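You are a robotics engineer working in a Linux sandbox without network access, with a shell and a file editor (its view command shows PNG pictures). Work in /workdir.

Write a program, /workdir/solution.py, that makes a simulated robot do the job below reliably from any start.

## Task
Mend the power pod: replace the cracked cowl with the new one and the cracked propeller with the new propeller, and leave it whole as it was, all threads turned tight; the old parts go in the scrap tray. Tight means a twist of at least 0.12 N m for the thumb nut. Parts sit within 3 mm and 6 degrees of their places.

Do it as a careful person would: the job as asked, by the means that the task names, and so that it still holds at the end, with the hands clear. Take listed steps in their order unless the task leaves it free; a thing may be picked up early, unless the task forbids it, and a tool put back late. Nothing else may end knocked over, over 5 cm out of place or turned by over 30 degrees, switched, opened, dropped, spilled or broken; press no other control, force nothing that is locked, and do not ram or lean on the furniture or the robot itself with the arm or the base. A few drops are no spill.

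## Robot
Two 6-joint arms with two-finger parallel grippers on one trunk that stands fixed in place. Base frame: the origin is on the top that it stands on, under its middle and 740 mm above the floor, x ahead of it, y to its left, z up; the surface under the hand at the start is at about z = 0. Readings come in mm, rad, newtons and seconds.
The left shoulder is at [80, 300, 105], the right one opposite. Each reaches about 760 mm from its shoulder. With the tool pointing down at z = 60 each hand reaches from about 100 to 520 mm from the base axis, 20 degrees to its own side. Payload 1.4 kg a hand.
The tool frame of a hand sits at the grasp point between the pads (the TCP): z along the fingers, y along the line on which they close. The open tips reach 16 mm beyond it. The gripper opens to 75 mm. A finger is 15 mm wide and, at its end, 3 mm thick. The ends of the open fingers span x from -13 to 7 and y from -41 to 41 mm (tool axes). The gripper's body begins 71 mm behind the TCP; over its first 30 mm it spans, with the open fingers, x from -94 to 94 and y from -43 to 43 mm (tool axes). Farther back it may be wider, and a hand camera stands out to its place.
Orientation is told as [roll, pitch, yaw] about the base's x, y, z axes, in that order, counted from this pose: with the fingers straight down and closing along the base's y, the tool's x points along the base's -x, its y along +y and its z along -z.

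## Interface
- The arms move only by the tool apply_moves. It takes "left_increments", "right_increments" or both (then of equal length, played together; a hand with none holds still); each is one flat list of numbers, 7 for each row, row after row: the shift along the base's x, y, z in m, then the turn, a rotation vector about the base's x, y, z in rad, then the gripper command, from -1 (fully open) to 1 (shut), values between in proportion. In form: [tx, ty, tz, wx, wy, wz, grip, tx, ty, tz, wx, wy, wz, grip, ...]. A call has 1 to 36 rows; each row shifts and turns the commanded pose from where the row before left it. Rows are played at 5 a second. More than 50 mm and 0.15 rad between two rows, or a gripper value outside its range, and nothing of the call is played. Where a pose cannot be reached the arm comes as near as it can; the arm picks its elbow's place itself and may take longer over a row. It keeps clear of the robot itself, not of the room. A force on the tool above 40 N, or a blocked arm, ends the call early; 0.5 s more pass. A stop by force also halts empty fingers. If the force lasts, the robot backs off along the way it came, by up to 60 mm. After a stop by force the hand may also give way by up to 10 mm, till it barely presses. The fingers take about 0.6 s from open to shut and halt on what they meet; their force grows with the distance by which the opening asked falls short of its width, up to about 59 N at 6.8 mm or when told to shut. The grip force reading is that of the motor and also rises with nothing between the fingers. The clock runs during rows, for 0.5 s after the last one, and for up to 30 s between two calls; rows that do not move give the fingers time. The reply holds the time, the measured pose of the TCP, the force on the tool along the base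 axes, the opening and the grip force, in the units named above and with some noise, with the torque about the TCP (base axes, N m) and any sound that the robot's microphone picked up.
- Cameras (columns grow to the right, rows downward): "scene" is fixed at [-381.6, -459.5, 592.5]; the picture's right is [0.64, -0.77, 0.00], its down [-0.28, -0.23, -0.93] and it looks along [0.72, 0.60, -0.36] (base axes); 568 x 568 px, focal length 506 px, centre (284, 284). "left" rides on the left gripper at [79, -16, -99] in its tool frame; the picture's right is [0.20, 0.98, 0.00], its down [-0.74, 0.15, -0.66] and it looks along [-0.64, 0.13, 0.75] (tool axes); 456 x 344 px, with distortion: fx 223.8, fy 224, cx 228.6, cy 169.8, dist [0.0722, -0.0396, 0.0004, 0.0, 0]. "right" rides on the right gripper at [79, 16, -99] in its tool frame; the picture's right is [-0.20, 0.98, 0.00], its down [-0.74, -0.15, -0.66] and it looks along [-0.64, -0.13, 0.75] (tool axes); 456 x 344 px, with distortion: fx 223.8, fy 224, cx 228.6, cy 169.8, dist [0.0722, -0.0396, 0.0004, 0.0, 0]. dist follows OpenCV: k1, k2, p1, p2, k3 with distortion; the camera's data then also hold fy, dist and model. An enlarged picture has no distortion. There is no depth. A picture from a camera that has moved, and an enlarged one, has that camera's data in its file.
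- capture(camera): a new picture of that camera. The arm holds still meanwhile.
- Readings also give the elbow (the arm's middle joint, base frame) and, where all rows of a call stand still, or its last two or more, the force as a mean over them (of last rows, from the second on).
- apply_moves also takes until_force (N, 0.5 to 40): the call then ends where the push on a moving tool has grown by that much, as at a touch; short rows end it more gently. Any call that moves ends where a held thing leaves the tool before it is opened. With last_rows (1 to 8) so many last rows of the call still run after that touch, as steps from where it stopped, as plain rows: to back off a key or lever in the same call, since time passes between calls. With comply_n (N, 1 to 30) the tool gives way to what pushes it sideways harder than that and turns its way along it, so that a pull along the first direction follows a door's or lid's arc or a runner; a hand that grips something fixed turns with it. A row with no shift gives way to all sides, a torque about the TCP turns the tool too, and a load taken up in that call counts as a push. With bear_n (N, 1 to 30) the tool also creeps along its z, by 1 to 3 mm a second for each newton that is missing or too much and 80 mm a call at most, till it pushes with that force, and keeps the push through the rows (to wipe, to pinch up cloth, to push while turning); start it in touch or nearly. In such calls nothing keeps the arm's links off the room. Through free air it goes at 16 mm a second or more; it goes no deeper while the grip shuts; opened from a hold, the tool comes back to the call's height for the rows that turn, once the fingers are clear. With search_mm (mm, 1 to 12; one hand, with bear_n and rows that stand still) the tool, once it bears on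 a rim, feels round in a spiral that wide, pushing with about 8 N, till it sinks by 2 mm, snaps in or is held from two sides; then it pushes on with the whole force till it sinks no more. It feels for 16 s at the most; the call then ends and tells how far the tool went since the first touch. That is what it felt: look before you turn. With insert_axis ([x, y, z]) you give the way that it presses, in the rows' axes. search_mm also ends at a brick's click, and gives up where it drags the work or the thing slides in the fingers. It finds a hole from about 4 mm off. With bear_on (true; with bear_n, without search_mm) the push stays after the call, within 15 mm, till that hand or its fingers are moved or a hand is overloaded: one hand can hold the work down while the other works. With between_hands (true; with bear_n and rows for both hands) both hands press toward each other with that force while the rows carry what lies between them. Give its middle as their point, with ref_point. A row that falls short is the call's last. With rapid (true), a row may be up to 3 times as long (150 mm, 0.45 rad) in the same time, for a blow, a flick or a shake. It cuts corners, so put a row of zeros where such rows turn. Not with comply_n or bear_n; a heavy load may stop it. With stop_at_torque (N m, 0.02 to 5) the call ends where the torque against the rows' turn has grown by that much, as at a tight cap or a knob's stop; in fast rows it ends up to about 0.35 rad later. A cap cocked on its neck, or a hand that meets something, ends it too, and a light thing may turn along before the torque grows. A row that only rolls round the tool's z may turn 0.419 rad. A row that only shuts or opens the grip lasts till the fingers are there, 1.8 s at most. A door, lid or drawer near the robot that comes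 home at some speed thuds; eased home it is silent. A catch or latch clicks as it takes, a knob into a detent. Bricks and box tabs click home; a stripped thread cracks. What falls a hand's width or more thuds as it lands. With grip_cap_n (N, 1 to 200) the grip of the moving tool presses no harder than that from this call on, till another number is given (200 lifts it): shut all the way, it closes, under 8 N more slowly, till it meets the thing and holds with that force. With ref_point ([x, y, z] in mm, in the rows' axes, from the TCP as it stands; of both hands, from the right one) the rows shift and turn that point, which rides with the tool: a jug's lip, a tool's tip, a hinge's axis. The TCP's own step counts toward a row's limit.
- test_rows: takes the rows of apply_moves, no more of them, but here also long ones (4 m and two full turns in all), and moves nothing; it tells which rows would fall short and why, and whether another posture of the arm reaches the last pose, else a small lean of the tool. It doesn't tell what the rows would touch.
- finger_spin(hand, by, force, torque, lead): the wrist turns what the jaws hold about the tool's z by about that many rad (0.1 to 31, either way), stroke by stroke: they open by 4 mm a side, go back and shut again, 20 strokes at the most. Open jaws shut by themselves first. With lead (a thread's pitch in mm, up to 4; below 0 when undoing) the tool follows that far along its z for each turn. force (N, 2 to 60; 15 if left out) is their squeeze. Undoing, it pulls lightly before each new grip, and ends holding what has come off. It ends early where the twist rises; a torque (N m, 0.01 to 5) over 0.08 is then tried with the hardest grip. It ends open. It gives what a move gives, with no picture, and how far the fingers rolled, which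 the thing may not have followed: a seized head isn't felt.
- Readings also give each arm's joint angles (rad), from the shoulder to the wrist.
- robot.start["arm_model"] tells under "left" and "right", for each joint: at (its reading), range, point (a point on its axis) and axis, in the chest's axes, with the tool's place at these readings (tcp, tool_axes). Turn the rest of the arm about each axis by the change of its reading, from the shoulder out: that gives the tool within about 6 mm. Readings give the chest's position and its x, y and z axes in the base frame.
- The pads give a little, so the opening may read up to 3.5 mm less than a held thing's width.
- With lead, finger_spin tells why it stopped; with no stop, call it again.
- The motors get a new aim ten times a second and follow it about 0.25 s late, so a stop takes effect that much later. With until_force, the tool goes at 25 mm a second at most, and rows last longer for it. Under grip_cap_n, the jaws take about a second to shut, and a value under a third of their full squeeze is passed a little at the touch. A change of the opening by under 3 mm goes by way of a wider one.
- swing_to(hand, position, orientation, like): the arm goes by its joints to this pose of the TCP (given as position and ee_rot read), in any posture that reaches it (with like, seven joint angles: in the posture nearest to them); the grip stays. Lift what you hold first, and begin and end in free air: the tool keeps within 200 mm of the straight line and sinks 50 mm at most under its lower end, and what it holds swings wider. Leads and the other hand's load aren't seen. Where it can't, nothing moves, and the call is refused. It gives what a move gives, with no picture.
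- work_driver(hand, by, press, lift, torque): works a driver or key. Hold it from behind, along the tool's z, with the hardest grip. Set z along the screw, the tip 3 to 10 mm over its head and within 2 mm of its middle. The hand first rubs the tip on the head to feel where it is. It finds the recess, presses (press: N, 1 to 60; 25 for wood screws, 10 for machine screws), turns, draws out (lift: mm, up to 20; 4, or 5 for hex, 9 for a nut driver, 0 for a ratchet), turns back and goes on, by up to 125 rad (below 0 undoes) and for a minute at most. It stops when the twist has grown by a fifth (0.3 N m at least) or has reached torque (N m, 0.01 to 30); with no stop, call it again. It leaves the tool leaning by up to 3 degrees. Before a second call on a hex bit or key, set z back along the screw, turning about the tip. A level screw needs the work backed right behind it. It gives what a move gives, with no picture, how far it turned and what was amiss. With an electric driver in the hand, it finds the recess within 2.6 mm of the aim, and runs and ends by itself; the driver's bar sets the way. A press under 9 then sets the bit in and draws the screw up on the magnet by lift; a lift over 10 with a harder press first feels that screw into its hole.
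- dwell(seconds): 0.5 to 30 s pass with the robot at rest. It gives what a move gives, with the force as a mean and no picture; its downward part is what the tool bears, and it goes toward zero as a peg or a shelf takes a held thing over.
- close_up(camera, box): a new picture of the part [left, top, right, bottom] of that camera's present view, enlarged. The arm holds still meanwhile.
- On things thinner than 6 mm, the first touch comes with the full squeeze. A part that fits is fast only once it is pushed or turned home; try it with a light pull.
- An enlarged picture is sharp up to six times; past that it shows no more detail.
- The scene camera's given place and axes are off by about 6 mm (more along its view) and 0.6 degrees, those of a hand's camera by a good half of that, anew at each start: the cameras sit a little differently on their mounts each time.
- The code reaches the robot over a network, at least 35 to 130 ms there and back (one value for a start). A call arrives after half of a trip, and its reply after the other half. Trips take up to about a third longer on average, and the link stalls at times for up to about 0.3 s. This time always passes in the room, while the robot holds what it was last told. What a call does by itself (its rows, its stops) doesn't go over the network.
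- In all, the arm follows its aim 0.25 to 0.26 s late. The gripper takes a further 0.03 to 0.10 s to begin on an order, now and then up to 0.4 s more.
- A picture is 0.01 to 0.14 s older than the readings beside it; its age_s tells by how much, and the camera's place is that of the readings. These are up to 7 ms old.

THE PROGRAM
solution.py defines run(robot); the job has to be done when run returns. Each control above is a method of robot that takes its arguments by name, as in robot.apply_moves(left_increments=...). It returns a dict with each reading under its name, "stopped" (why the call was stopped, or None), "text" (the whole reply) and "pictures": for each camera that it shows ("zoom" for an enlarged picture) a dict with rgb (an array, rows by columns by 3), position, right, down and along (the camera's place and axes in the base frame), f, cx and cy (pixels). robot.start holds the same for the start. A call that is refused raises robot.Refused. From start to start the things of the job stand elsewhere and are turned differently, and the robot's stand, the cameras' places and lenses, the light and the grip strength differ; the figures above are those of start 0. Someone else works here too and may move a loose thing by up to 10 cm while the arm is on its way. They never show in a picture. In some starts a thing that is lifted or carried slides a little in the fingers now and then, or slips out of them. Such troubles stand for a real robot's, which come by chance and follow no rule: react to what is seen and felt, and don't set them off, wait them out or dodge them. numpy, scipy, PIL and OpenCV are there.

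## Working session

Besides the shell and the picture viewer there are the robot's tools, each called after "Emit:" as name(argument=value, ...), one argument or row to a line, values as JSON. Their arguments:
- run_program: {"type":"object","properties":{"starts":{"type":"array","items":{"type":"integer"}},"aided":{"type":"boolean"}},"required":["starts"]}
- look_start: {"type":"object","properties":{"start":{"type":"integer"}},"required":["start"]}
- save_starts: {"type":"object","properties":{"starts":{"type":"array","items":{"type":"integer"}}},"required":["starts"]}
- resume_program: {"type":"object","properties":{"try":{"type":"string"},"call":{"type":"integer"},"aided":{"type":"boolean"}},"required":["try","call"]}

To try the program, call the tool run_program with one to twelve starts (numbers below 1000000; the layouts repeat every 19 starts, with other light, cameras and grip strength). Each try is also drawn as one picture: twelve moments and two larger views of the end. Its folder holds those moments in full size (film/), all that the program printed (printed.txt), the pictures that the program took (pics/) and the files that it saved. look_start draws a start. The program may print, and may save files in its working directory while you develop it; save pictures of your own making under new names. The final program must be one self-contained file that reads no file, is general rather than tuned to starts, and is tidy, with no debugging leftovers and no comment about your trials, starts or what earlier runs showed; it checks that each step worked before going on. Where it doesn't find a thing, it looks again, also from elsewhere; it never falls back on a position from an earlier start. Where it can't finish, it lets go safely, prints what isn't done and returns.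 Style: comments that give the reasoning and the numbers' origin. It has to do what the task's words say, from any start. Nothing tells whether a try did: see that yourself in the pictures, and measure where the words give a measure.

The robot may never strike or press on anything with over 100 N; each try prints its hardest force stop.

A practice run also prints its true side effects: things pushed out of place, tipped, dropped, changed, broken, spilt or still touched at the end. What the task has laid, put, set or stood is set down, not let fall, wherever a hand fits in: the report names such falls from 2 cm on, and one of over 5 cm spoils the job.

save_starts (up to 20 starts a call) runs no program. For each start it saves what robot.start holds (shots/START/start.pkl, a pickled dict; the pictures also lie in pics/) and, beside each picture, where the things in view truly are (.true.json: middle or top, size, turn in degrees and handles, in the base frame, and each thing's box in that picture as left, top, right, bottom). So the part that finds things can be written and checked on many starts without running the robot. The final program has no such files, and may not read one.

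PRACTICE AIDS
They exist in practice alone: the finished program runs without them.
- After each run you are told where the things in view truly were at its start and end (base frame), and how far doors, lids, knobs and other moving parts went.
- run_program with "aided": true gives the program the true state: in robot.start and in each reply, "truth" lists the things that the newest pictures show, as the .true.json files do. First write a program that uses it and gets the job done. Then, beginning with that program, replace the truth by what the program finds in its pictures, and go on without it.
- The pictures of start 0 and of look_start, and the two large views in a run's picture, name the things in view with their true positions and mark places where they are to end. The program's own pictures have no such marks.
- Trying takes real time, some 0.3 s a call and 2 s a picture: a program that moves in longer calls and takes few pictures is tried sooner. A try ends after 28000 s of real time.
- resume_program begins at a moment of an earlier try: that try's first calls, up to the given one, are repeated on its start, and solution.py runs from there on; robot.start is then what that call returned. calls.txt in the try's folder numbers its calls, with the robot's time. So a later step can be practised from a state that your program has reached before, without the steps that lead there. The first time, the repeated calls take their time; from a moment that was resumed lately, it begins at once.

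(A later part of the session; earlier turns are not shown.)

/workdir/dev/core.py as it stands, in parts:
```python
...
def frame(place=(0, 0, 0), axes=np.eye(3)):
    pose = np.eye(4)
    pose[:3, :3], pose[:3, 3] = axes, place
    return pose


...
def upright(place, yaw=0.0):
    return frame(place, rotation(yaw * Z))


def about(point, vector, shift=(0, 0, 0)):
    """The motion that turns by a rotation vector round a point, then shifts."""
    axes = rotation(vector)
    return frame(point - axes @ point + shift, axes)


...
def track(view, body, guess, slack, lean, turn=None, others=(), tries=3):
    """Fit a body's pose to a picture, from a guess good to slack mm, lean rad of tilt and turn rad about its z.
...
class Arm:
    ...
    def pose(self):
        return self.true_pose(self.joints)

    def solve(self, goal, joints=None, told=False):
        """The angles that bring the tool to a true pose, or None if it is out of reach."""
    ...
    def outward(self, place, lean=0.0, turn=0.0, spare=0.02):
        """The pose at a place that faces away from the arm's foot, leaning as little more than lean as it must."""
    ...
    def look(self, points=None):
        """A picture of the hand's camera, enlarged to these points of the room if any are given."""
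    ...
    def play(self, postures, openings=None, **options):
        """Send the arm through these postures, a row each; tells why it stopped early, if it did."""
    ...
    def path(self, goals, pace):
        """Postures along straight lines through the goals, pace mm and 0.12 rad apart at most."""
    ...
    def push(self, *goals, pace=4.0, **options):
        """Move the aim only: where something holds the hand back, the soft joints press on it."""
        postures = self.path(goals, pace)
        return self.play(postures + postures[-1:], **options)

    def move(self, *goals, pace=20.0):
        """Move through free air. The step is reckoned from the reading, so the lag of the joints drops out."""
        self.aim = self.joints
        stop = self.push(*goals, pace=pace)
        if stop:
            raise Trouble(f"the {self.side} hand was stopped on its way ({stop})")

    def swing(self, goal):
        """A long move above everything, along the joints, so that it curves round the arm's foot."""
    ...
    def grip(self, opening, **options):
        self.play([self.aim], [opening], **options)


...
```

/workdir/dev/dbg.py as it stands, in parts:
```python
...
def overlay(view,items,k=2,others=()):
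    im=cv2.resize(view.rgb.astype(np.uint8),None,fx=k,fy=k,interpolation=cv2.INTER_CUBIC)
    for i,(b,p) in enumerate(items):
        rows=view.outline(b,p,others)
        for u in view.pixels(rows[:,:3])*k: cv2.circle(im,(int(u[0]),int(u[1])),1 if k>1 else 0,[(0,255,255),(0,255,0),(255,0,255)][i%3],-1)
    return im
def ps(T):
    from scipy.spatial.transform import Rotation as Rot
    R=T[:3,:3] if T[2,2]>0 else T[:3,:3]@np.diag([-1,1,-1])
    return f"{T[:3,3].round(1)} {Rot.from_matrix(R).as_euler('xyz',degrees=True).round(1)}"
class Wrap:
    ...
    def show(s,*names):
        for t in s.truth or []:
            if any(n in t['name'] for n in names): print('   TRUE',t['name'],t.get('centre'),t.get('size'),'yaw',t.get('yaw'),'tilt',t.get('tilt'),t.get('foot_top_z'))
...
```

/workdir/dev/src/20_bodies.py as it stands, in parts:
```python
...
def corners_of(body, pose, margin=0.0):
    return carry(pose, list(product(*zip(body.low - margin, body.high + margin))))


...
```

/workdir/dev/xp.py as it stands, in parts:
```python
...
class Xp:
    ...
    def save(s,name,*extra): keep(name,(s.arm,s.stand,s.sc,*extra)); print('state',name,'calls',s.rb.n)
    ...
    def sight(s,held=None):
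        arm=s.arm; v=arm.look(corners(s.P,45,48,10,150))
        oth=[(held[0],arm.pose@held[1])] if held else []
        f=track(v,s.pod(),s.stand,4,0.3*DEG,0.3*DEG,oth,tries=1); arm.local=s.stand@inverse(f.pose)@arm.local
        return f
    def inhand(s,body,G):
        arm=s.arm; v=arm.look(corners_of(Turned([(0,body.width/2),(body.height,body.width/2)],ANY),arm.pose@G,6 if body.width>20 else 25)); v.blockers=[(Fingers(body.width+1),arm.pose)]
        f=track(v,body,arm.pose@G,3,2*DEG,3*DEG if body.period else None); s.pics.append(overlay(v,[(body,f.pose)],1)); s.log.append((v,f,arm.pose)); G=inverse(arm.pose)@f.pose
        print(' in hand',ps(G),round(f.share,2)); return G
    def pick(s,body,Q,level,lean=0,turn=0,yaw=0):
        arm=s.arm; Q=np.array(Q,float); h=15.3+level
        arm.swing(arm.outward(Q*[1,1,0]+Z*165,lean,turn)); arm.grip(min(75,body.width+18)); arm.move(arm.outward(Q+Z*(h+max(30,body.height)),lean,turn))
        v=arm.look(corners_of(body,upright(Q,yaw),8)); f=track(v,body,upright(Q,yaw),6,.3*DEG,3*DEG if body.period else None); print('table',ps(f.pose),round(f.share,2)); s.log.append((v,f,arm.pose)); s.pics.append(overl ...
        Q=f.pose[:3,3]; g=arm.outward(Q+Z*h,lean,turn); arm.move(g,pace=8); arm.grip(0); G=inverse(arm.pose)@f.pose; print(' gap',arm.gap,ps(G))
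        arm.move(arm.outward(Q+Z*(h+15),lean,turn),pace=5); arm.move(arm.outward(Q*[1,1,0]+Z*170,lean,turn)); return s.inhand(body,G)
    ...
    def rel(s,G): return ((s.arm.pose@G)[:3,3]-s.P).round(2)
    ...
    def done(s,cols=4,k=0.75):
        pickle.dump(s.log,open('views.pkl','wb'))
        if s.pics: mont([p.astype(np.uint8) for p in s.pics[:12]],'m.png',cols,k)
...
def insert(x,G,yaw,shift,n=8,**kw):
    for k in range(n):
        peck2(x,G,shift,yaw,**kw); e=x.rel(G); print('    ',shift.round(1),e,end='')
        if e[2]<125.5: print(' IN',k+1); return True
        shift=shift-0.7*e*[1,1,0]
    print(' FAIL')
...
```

```bash
cd /workdir; head -22 runs/022_start1/printed.txt | cut -c1-200; sed -n 264,275p runs/022_start1/calls.txt
```

```text
  nut [ -0.91   0.27 120.35] on axis 121.2 0.67
   TRUE new propeller [367.0, 305.0, 103.0] [196.0, 19.0, 9.0] yaw -90.0 tilt 0 [99.0, 108.0]
   TRUE thumb nut [367.0, 305.0, 125.0] [22.0, 22.0, 11.0] yaw -175.0 tilt 0 [120.0, 131.0]
0 [367.4 305.3 137.5] [ -0.   -0.1 -98.3] [ 1.4 -0.4  1.5] [0.03 0.07 0.08] 20.2 0.6
1 [367.5 303.2 135.2] [ -0.3  -0.6 -98.6] [1.5 0.  1.2] [-0.05 -0.14  0.03] 19.2 0.5
  nut [ -0.91   0.2  119.38] on axis 120.17 0.68
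   TRUE new propeller [367.0, 305.0, 103.0] [196.0, 19.0, 9.0] yaw -90.0 tilt 0 [99.0, 108.0]
   TRUE thumb nut [367.0, 305.0, 124.0] [22.0, 22.0, 11.0] yaw 149.0 tilt 0 [119.0, 130.0]
2 [367.5 304.2 134.9] [ -0.5  -0.3 -98.1] [1.  0.7 0.8] [ 0.09 -0.07  0.05] 20.4 0.9
3 [367.2 304.  134.8] [ -0.3  -0.6 -98.2] [ 0.1  0.3 -0.3] [-0.08 -0.17  0.06] 19.4 0.7
4 [366.9 304.  134.1] [ -0.3  -0.6 -98.7] [0.  0.4 0.2] [-0.08 -0.09  0.03] 20.2 0.2
5 [366.9 303.2 133.5] [ -0.5  -0.9 -98.4] [-1.4  0.   0.4] [ 0.04 -0.02  0.07] 19.7 0.5
6 [367.7 304.2 133. ] [ -0.5  -0.5 -98.2] [ 0.4 -0.7  1.4] [ 0.13 -0.21  0.04] 20.0 0.7
7 [367.  304.  132.7] [  0.1  -1.1 -98.9] [ 2.1 -0.5  2.3] [0.04 0.21 0.05] 20.1 -0.3
8 [367.3 302.8 132.2] [  0.   -1.3 -98.5] [ 2.4 -0.8  2. ] [-0.01 -0.02  0.04] 19.3 0.2
9 [367.5 302.8 131.3] [  0.1  -0.7 -98.3] [ 0.1 -1.3  1.6] [ 0.05 -0.19  0.  ] 20.4 0.7
  nut [ -0.5    0.26 114.73] on axis 115.35 0.74
   TRUE new propeller [367.0, 305.0, 103.0] [196.0, 19.0, 9.0] yaw -90.0 tilt 0 [99.0, 108.0]
   TRUE thumb nut [367.0, 305.0, 120.0] [22.0, 22.0, 11.0] yaw -5.0 tilt 0 [114.0, 125.0]
state i calls 291
#292 apply 515.9 [369.3, 307.0, 129.9] F [1.1, -0.2, 1.3] T [-0.01, 0.02, 0.0] gap 32.7 0.0  
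#293 apply 516.9 [368.5, 307.0, 130.1] F [-1.2, 0.0, 0.3] T [0.04, -0.04, -0.02] gap 19.4 56.9  
264 443.2 s apply_moves
265 447.1 s apply_moves
266 447.2 s close_up
267 447.4 s close_up
268 451.1 s apply_moves
269 454.1 s apply_moves
270 457.7 s apply_moves
271 460.8 s apply_moves
272 460.9 s close_up
273 461.1 s close_up
274 464.7 s apply_moves
275 467.7 s apply_moves
```

```bash
cd /workdir
cat > solution.py <<'EOF'
import sys; sys.path.insert(0,'/workdir/dev')
from xp import *
def postures(arm,goals):
    out=[];j=arm.aim
    for g in goals:
        j=arm.solve(g,j); assert j is not None; out.append(j)
    return out
def run(robot):
    x=Xp(robot,'i',291); arm=x.arm; x.mounted=x.extra[1]; P=x.P; rb=x.rb
    g0=arm.outward(P+Z*131.3); S=100*DEG
    at=lambda a,dz: about(P,a*Z,Z*dz)@g0
    rb.loud=True
    for k in range(2):
        an=np.linspace(S,-S,10); arm.aim=arm.joints
        q=postures(arm,[at(a,-1) for a in an])
        arm.play([q[0],q[0]]+q+q[-1:],[32]+[0]*12,rapid=True,grip_cap_n=22); print(ps(arm.pose))
        arm.play([arm.aim]*2)
        q=postures(arm,[at(a,0) for a in an[::-1]])
        arm.play([arm.aim]+q[1:]+q[-1:],[32]*11,rapid=True,grip_cap_n=200)
    rb.loud=False
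    arm.move(at(S,30)); x.mounted.append((NUT,frame(Z*114))); x.sight(); rb.show('nut','new prop')
    Q=np.array([228,382,0.]); 
    for turn in(90,50):
        arm.swing(arm.outward(Q+Z*(150 if turn==90 else 100),0,turn*DEG))
        v=arm.look(corners_of(CONE,upright(Q),8)); f=track(v,CONE,upright(Q,24*DEG),6,.3*DEG,5*DEG); print(ps(f.pose),f.share); x.pics.append(overlay(v,[(CONE,f.pose)],1)); x.log.append((v,f,arm.pose))
    arm.move(arm.outward(Q+Z*150))
    G=x.pick(CONE,Q,12,0,0,24*DEG)
    arm.swing(arm.outward(P+Z*170)); arm.move(x.at(G,133,yaw=0)); x.sight((CONE,G)); arm.move(x.at(G,108,yaw=0),pace=6);  x.sight((CONE,G)); print(x.rel(G)); x.save('j',G,x.mounted)
    rb.loud=True; arm.aim=arm.joints
    for z in(102,99,96,93,90,86,82):
        arm.push(x.at(G,z,yaw=0)); print(z,ps(arm.pose@G))
        if 'heard' in rb.last: break
    x.inhand(CONE,G); rb.show('cone')
    arm.push(x.at(G,98,yaw=0)); arm.grip(70); arm.push(x.at(G,130,yaw=0)); x.sight(); rb.show('cone','prop')
    x.done(3,1)
EOF
```

```text
(no output)
```

Emit:
resume_program(
  try="022_start1",
  call=291,
  aided=true,
)

```text
start 1: the program crashed; ended at 527 s after 6 calls; force stops 0; side effects: pp nut is still touched; picture: runs/023_start1/film.png
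truly, at the start (base frame, mm): new cowl middle [417.0, 441.0, 26.0], turned -155.0 degrees; spinner backplate middle [367.0, 305.0, 95.0], turned -90.0 degrees; new propeller middle [253.0, 534.0, 20.0], turned -77.0 degrees; spinner cone middle [367.0, 305.0, 124.0], turned -90.0 degrees; cracked cowl middle [367.0, 305.0, 62.0], turned -90.0 degrees; cracked propeller middle [367.0, 305.0, 103.0], turned -90.0 degrees; scrap top [483.0, 133.0, 4.0], turned -98.0 degrees; red plug middle [434.0, -275.0, 6.0], turned -90.0 degrees; orange plug middle [430.0, -330.0, 6.0], turned -90.0 degrees; red plug middle [434.0, -215.0, 6.0], turned -90.0 degrees; red lead middle [313.0, -245.0, 3.0]; black plug middle [434.0, -160.0, 6.0], turned -90.0 degrees; scrap tray middle [483.0, 133.0, 15.0], turned -98.0 degrees; black lead middle [313.0, -130.0, 3.0]; black plug middle [434.0, -100.0, 6.0], turned -90.0 degrees; leaflet middle [657.0, 460.0, 133.0], turned -93.0 degrees
truly, at the end (base frame, mm): new cowl middle [367.0, 305.0, 62.0], turned -175.0 degrees; spinner backplate middle [367.0, 305.0, 95.0], turned 153.0 degrees; new propeller middle [367.0, 305.0, 103.0], turned 104.0 degrees; thick washer middle [368.0, 305.0, 111.0], turned 88.0 degrees; thumb nut middle [367.0, 305.0, 119.0], turned -177.0 degrees; spinner cone middle [228.0, 382.0, 25.0], turned -66.0 degrees; cracked cowl middle [571.0, 134.0, 33.0], turned -28.0 degrees; cracked propeller middle [466.0, 96.0, 24.0], turned -96.0 degrees; scrap top [483.0, 134.0, 4.0], turned -98.0 degrees; red plug middle [434.0, -275.0, 6.0], turned -90.0 degrees; orange plug middle [430.0, -330.0, 6.0], turned -90.0 degrees; red plug middle [434.0, -215.0, 6.0], turned -90.0 degrees; red lead middle [313.0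, -245.0, 3.0]; black plug middle [434.0, -160.0, 6.0], turned -90.0 degrees; black lead middle [313.0, -130.0, 3.0]; black plug middle [434.0, -100.0, 6.0], turned -90.0 degrees
#292 apply 519.1 [367.4, 306.8, 128.8] F [0.6, 1.5, 0.1] T [-0.04, -0.02, 0.13] gap 20.6 23.0  
[368.2 306.1 129.6] [ -0.9   0.1 -97.7]
#293 apply 520.1 [367.4, 306.8, 128.8] F [1.4, 0.5, -0.1] T [-0.05, -0.05, 0.12] gap 20.6 22.7  
#294 apply 523.2 [371.0, 305.1, 130.5] F [1.5, -0.2, -1.1] T [-0.01, -0.04, 0.01] gap 32.5 0.0  
#295 apply 526.1 [385.1, 306.8, 130.2] F [-7.0, -1.0, -4.2] T [0.07, -0.11, -0.08] gap 0.4 20.8 stopped in row 9 (left hand): the held thing left the tool; the commanded pose is now the measured one {'stopped in row 9 (left hand)': 'the held thing left the tool; the commanded pose is now the measured one'}
[384.7 306.5 132. ] [-0.9 -4.9  6.4]
#296 apply 527.1 [384.6, 306.7, 130.4] F [-0.4, -0.2, 0.0] T [0.0, -0.01, 0.0] gap 0.4 20.4  
Traceback (most recent call last):
  File "solution.py", line 19, in run
    arm.play([arm.aim]+q[1:]+q[-1:],[32]*11,rapid=True,grip_cap_n=200)
    ~~~~~~~~^^^^^^^^^^^^^^^^^^^^^^^^^^^^^^^^^^^^^^^^^^^^^^^^^^^^^^^^^^
  File "/workdir/dev/core.py", line 727, in play
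    self.read(self.robot.apply_moves(**{self.side + "_increments": flat}, **options))
              ~~~~~~~~~~~~~~~~~~~~~~^^^^^^^^^^^^^^^^^^^^^^^^^^^^^^^^^^^^^^^^^^^^^^^^
  File "/workdir/dev/dbg.py", line 26, in g
    s.n+=1; r=f(**kw); s.last=r
              ~^^^^^^
Refused: row 2 steps farther than a row can; nothing moved
```

```bash
cd /workdir; ls; ls dev dev/src runs; wc -l dev/src/*.py dev/*.py
```

```text
dev
pics
runs
shots
solution.py
start0
dev:
__pycache__
build.py
core.py
dbg.py
errfit.py
finger_fit.py
kin.py
meas.py
mont.py
src
stand_fit.py
state_a.pkl
state_b.pkl
state_c.pkl
state_d.pkl
state_e.pkl
state_f.pkl
state_g.pkl
state_h.pkl
state_i.pkl
xe.py
xlib.py
xp.py
xv.py

dev/src:
10_geometry.py
20_bodies.py
25_parts.py
30_vision.py
40_arm.py

runs:
002_start1
003_start5
004_start1
005_start11
005_start4
006_start0
006_start5
007_start9
009_start1
010_start1
011_start1
012_start1
013_start1
014_start1
015_start1
016_start1
017_start1
018_start1
019_start1
020_start1
021_start1
022_start1
023_start1
    98 dev/src/10_geometry.py
   255 dev/src/20_bodies.py
    14 dev/src/25_parts.py
   174 dev/src/30_vision.py
   246 dev/src/40_arm.py
     5 dev/build.py
   787 dev/core.py
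    43 dev/dbg.py
    19 dev/errfit.py
    51 dev/finger_fit.py
    45 dev/kin.py
    28 dev/meas.py
    12 dev/mont.py
    41 dev/stand_fit.py
    81 dev/xe.py
    55 dev/xlib.py
    65 dev/xp.py
    44 dev/xv.py
  2063 total
```

```bash
cd /workdir/dev; cat src/10_geometry.py src/20_bodies.py src/25_parts.py
```

```text
from collections import namedtuple
from itertools import product

import cv2
import numpy as np
from scipy.ndimage import gaussian_filter1d
from scipy.optimize import least_squares

X, Y, Z = np.eye(3)
DEG = np.pi / 180


class Trouble(Exception):
    """A step did not work; the text says which."""


# ---------------------------------------------------------------- geometry
# Lengths are in mm, angles in rad, and a pose is a 4 x 4 matrix.

def rotation(vector):
    return cv2.Rodrigues(np.asarray(vector, float))[0]


def rotvec(matrix):
    """The rotation vector of a matrix, exact for tiny turns too."""
    skew = np.array([matrix[2, 1] - matrix[1, 2], matrix[0, 2] - matrix[2, 0], matrix[1, 0] - matrix[0, 1]]) / 2
    sine, cosine = np.linalg.norm(skew), (np.trace(matrix[:3, :3]) - 1) / 2
    if cosine < -0.9:
        return cv2.Rodrigues(np.ascontiguousarray(matrix[:3, :3]))[0].ravel()
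    return skew * (np.arctan2(sine, cosine) / sine if sine > 1e-12 else 1)


def frame(place=(0, 0, 0), axes=np.eye(3)):
    pose = np.eye(4)
    pose[:3, :3], pose[:3, 3] = axes, place
    return pose


def frame_of(place, columns):
    """A pose from axes that were rounded for printing."""
    u, _, v = np.linalg.svd(np.array(columns, float).T)
    return frame(place, u @ v)


def upright(place, yaw=0.0):
    return frame(place, rotation(yaw * Z))


def about(point, vector, shift=(0, 0, 0)):
    """The motion that turns by a rotation vector round a point, then shifts."""
    axes = rotation(vector)
    return frame(point - axes @ point + shift, axes)


def inverse(pose):
    return frame(-pose[:3, 3] @ pose[:3, :3], pose[:3, :3].T)


def carry(pose, points):
    return np.asarray(points, float) @ pose[:3, :3].T + pose[:3, 3]


def difference(to, since):
    """Shift and rotation vector, along the outer axes, from one pose to another."""
    return np.r_[to[:3, 3] - since[:3, 3], rotvec(to[:3, :3] @ since[:3, :3].T)]


def stepped(pose, step):
    return frame(pose[:3, 3] + step[:3], rotation(step[3:]) @ pose[:3, :3])


def norm(vectors):
    return np.linalg.norm(vectors, axis=-1)


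def unit(vectors):
    return vectors / (norm(vectors)[..., None] + 1e-12)


def heading(angle):
    return np.stack([np.cos(angle), np.sin(angle), np.zeros_like(angle)], -1)


def bearing(vector):
    return np.arctan2(vector[1], vector[0])


def wrap(angle, period=2 * np.pi):
    return (angle + period / 2) % period - period / 2


def tilt_of(pose):
    return np.arccos(np.clip(pose[2, 2], -1, 1))


def tool_axes(yaw, lean):
    """Fingers down, leaning toward the bearing yaw about the line on which they close."""
    return rotation(yaw * Z) @ rotation(-lean * Y) @ np.diag([-1.0, 1.0, -1.0])


# ------------------------------------------------------------------ bodies
# A body tells which of its edges to look for and which points lie inside it (to
# reckon what it hides). An edge point is a row of 12: place, tangent, outward
# direction and cue. The cue is the direction in log(R, G, B) in which the colour
# changes from outside to inside; logarithms make it blind to exposure and colour
# cast. A cue of zeros takes any edge.

ANY = np.zeros(3)
BRIGHTER = np.ones(3) / np.sqrt(3)
DARKER = -BRIGHTER
BLUER = np.array([-0.5, 0.0, 0.85])
REDDER = np.array([0.6, -0.7, -0.3])
YELLOWER = np.array([0.35, 0.35, -0.85])
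ORANGER = np.array([0.7, -0.1, -0.7])
GREENER = np.array([-0.85, 0.45, 0.25])
WHITER = np.array([0.0, 0.3, 0.95])


def edge_rows(places, tangents, outward, cue):
    return np.hstack(np.broadcast_arrays(np.atleast_2d(places), tangents, outward, cue))


def line(start, end, outward, cue, count):
    start, end = np.array(start, float), np.array(end, float)
    return edge_rows(np.linspace(start, end, count), unit(end - start), np.array(outward, float), cue)


def ring(centre, radius, cue, count, inward=False):
    out = heading(np.arange(count) * 2 * np.pi / count)
    return edge_rows(np.array(centre) + radius * out, np.cross(Z, out), -out if inward else out, cue)


class Turned:
    """A body of revolution round its z, with its foot at z = 0."""

    period = 0.0                # the turn after which it looks the same again; 0 for any turn

    def __init__(self, profile, cue, bore=0.0):
        self.cue, self.bore = cue, bore
        self.levels, self.radii = np.array(profile, float).T
        self.height, self.width = self.levels[-1], 2 * self.radii.max()
        self.low, self.high = np.array([-self.width / 2, -self.width / 2, 0]), np.array([self.width / 2, self.width / 2, self.height])

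    def radius_at(self, level):
        return np.interp(level, self.levels, self.radii)

    def inside(self, points, margin):
        z = points[..., 2]
        return (z > -margin) & (z < self.height + margin) & (norm(points[..., :2]) < self.radius_at(z) + margin)

    def edges(self, eye):
        return np.vstack([self.flanks(eye), self.end(eye, 0.0, -1), self.end(eye, self.height, 1)])

    def end(self, eye, level, side):
        """The rim of the foot (side -1) or of the top (side 1), and the bore in it."""
        rim = ring(Z * level, self.radius_at(level), self.cue, 48)
        sight = unit(eye - rim[:, :3])
        face_seen = side * sight[:, 2] > 0
        wall_seen = (sight * self.wall_normals(rim[:, 6:9], level)).sum(1) > 0
        # Between two faces of the same part only the shading tells an edge.
        rim[face_seen & wall_seen, 9:] = ANY
        rim[~face_seen & wall_seen, 6:9] = side * Z
        rim = rim[face_seen | wall_seen]
        return np.vstack([rim, ring(Z * level, self.bore / 2, ANY, 24)]) if self.bore and face_seen.all() else rim

    def slope_at(self, level):
        low, high = np.maximum(level - 0.3, 0), np.minimum(level + 0.3, self.height)
        return (self.radius_at(high) - self.radius_at(low)) / (high - low)

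    def wall_normals(self, outward, level):
        return unit(outward - np.multiply.outer(self.slope_at(level), Z))

    def flanks(self, eye):
        """The two lines along which the sight grazes the wall."""
        levels = np.linspace(0, self.height, int(np.clip(self.height / 2, 5, 26)) + 2)[1:-1]
        radii, slopes = self.radius_at(levels), self.slope_at(levels)
        cosine = (radii + slopes * (eye[2] - levels)) / max(norm(eye[:2]), 1e-6)
        rows = []
        for side in (-1, 1):
            out = heading(bearing(eye) + side * np.arccos(np.clip(cosine, -1, 1)))
            places = radii[:, None] * out + levels[:, None] * Z
            normals = self.wall_normals(out, levels)
            rows.append(edge_rows(places, np.cross(normals, unit(eye - places)), normals, self.cue)[abs(cosine) < 0.97])
        return np.vstack(rows)


class Cone(Turned):
    """Half an ellipsoid, with a notch for each blade in its foot, along its y."""
    period = np.pi
    NOTCH, NOTCH_TOP = 30 * DEG, 10.0

    def __init__(self):
        super().__init__([(50 * np.sin(a), 23.1 * np.cos(a)) for a in np.linspace(0, 1.52, 20)], WHITER)

    def edges(self, eye):
        rows = np.vstack([self.flanks(eye), self.end(eye, 0.0, -1)])
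        cut = (rows[:, 2] < self.NOTCH_TOP) & (abs(unit(rows[:, :2])[:, 1]) > np.cos(self.NOTCH))
        return np.vstack([rows[~cut], self.notches(eye)])

    def notches(self, eye):
        rows = []
        for middle in (np.pi / 2, -np.pi / 2):
            out = heading(middle + np.linspace(-0.85, 0.85, 12) * self.NOTCH)
            rows.append(edge_rows(out * self.radius_at(self.NOTCH_TOP) + Z * self.NOTCH_TOP, np.cross(Z, out), -Z, BRIGHTER))
            for side in (-1, 1):
                out = heading(middle + side * self.NOTCH)
                rows.append(line(out * self.radius_at(1) + Z, out * self.radius_at(9) + 9 * Z, side * np.cross(out, Z), BRIGHTER, 9))
        rows = np.vstack(rows)
        return rows[(unit(rows[:, :2]) * unit(eye - rows[:, :3])[:, :2]).sum(1) > 0.08]


class Propeller(Turned):
    """A hub with two twisted blades along its y."""
    period = np.pi
    STATIONS = np.array([8.0, 22.0, 34.0, 46.0, 58.0, 70.0, 82.0, 92.0, 98.0])
    HALF_WIDTHS = np.array([3.8, 5.15, 6.85, 9.0, 9.3, 8.65, 6.75, 4.55, 1.5])
    RISES = np.array([2.3, 3.0, 3.3, 3.35, 2.95, 2.05, 1.25, 0.7, 0.1])     # of one edge; the other drops as much

    def __init__(self, cue):
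        super().__init__([(0, 9), (9, 9)], cue, bore=6.5)
        self.low, self.high = np.array([-9.3, -98.0, 0.0]), np.array([9.3, 98.0, 9.0])

    def blade(self, along, across):
        """The point of a blade at that y; across runs from -1 at one edge to 1 at the other."""
        width, rise = (np.interp(abs(along), self.STATIONS, values) for values in (self.HALF_WIDTHS, self.RISES))
        return np.stack([across * width, along, self.height / 2 - np.sign(along) * across * rise], -1)

    def inside(self, points, margin):
        width = np.interp(abs(points[..., 1]), self.STATIONS, self.HALF_WIDTHS)
        level = self.blade(points[..., 1], points[..., 0] / width)[..., 2]
        return super().inside(points, margin) | ((abs(points[..., 0]) < width + margin) & (abs(points[..., 2] - level) < 0.7)
                                                 & (abs(points[..., 1]) < self.high[1]))

    def edges(self, eye):
        along = np.r_[-96:-11:3.0, 12:97:3.0]
        return np.vstack([super().edges(eye)] + [
            edge_rows(self.blade(along, side), unit(self.blade(along + 0.5, side) - self.blade(along - 0.5, side)),
                      unit(self.blade(along, side) - self.blade(along, 0)), self.cue) for side in (-1, 1)])


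def box_outline(eye, half, foot, top, cue, count, corner=4.0):
    """The outline of an upright box: the foot of each side that faces the eye, the top of the others."""
    rows = []
    for out in (X, -X, Y, -Y):
        along = np.cross(Z, out)
        depth, span = abs(out[:2]) @ half, (abs(along[:2]) @ half - corner) * along
        faces = eye @ out > depth
        middle = out * depth + Z * (foot if faces else top)
        rows.append(line(middle - span, middle + span, -Z if faces else out, cue, count))
    return np.vstack(rows)


class Tray:
    """The scrap tray, with its long side along its y."""
    period, height, FLOOR = np.pi, 30.0, 4.0
    low, high = np.array([-75.0, -125.0, 0.0]), np.array([75.0, 125.0, 30.0])

    def inside(self, points, margin):
        return np.zeros(points.shape[:-1], bool)

    def edges(self, eye):
        return box_outline(eye, self.high[:2], 0.0, self.height, GREENER, 30, corner=18.0)


class Stand:
    """The pod's stand: a dark board with four screws, and on two cheeks a pale plate."""
    BOARD, BOARD_TOP = np.array([54.8, 74.8]), 12.0
    PLATE, PLATE_FOOT, PLATE_TOP = np.array([38.0, 40.0]), 32.0, 36.0
    SCREWS, SCREW_RADIUS = np.array([43.0, 63.0, 13.0]), 4.0
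    low, high = np.r_[-BOARD, 0], np.r_[BOARD, PLATE_TOP]

    def inside(self, points, margin):
        z = points[..., 2]
        return (z > 14) & (z < self.PLATE_TOP + margin) & (abs(points[..., :2]) < self.PLATE + margin).all(-1)

    def edges(self, eye):
        return np.vstack([*(ring(self.SCREWS * (a, b, 1), self.SCREW_RADIUS, BLUER, 12) for a in (-1, 1) for b in (-1, 1)),
                          box_outline(eye, self.PLATE, self.PLATE_FOOT, self.PLATE_TOP, BRIGHTER, 22),
                          box_outline(eye, self.BOARD, 0.0, self.BOARD_TOP, DARKER, 10)])


class Fingers:
    """Both fingers in the tool frame, as their outlines show in the hand's own camera."""
    NEAR, TIP = 5.85, 15.3                                  # the side toward the camera; the flat end
    LEVELS = np.array([-70.0, -40.0, -12.2, TIP])
    THICKNESS = np.array([32.0, 18.5, 7.15, 2.3])
    FAR = np.array([-71.6, -48.8, -27.7, -6.8])             # the sloping side

    def __init__(self, gap):
        self.gap = gap
        self.low = np.array([self.FAR[0], -gap / 2 - self.THICKNESS[0], self.LEVELS[0]])
        self.high = np.array([self.NEAR, gap / 2 + self.THICKNESS[0], self.TIP])

    def inside(self, points, margin):
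        x, z = points[..., 0], points[..., 2]
        depth = abs(points[..., 1]) - self.gap / 2
        return ((z < self.TIP + margin) & (x < self.NEAR + margin) & (x > np.interp(z, self.LEVELS, self.FAR) - margin)
                & (depth > -margin) & (depth < np.interp(z, self.LEVELS, self.THICKNESS) + margin))

    def edges(self, eye):
        rows = []
        for side in (-1, 1):
            def near(z):
                return self.NEAR, side * (self.gap / 2 + np.interp(z, self.LEVELS, self.THICKNESS)), z

            def far(z):
                return np.interp(z, self.LEVELS, self.FAR), side * self.gap / 2, z

            pad = side * self.gap / 2
            rows += [line(near(12), near(-9), side * Y, DARKER, 14), line(near(-15), near(-35), side * Y, DARKER, 8),
                     line(far(13), far(-12), -X, DARKER, 14),
                     line((-4.5, pad, self.TIP), (3.5, pad, self.TIP), Z, DARKER, 6)]
        return np.vstack(rows)


class Group:
    """Bodies that keep their places to each other, taken as one."""

    def __init__(self, members):
        self.members = members
        corners = np.vstack([corners_of(body, pose) for body, pose in members])
        self.low, self.high = corners.min(0), corners.max(0)

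    def edges(self, eye):
        return np.vstack([placed_edges(pose, body.edges(carry(inverse(pose), eye))) for body, pose in self.members])


def placed_edges(pose, rows):
    axes = pose[:3, :3].T
    return np.hstack([carry(pose, rows[:, :3]), rows[:, 3:6] @ axes, rows[:, 6:9] @ axes, rows[:, 9:]])


def centre_of(body, pose):
    return carry(pose, (body.low + body.high) / 2)


def corners_of(body, pose, margin=0.0):
    return carry(pose, list(product(*zip(body.low - margin, body.high + margin))))


def hides(body, pose, points, eye, margin):
    """Which of the points the body hides from the eye: their sight lines are sampled inside its box."""
    if isinstance(body, Group):
        return np.any([hides(member, pose @ place, points, eye, margin) for member, place in body.members], 0)
    local, eye = carry(inverse(pose), points), carry(inverse(pose), eye)
    sight = unit(eye - local)
    crossings = (np.array([body.low - 1, body.high + 1])[:, None] - local) / (sight + 1e-9)
    first = np.maximum(crossings.min(0).max(1), 0.8 + 2 * max(margin, 0))
    last = np.minimum(crossings.max(0).min(1), norm(eye - local) - 20)
    hidden = last > first
    along = np.linspace(first[hidden], last[hidden], 40).T
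    hidden[hidden] = body.inside(local[hidden, None] + along[..., None] * sight[hidden, None], margin).any(1)
    return hidden


# The parts, as measured in close-ups; heights are over the table.
STAND, TRAY, CONE = Stand(), Tray(), Cone()
COWL_PROFILE = [(0, 28.4), (26, 28.4), (35, 27.5), (41, 26.5), (46, 25.1), (51, 23.5)]
OLD_COWL, NEW_COWL = Turned(COWL_PROFILE, REDDER, bore=24.7), Turned(COWL_PROFILE, YELLOWER, bore=24.7)
OLD_PROPELLER, NEW_PROPELLER = Propeller(BLUER), Propeller(ORANGER)
BACKPLATE = Turned([(0, 23), (8, 23)], DARKER, bore=6.5)
WASHER = Turned([(0, 11.5), (6, 11.45)], ANY, bore=6.6)
NUT = Turned([(0, 10.55), (10.4, 10.55), (11.1, 10.03)], YELLOWER, bore=6.3)
SHAFT_TIP = 128.2
MOTOR = [(Turned([(0, 14.6), (22, 14.6)], BLUER), frame(56 * Z))]
SHAFT = [(Turned([(0, 8), (12, 8)], ANY), frame(78 * Z)),
         (Turned([(0, 2.95), (36.2, 2.95), (37.2, 2)], ANY), frame(91 * Z))]
```

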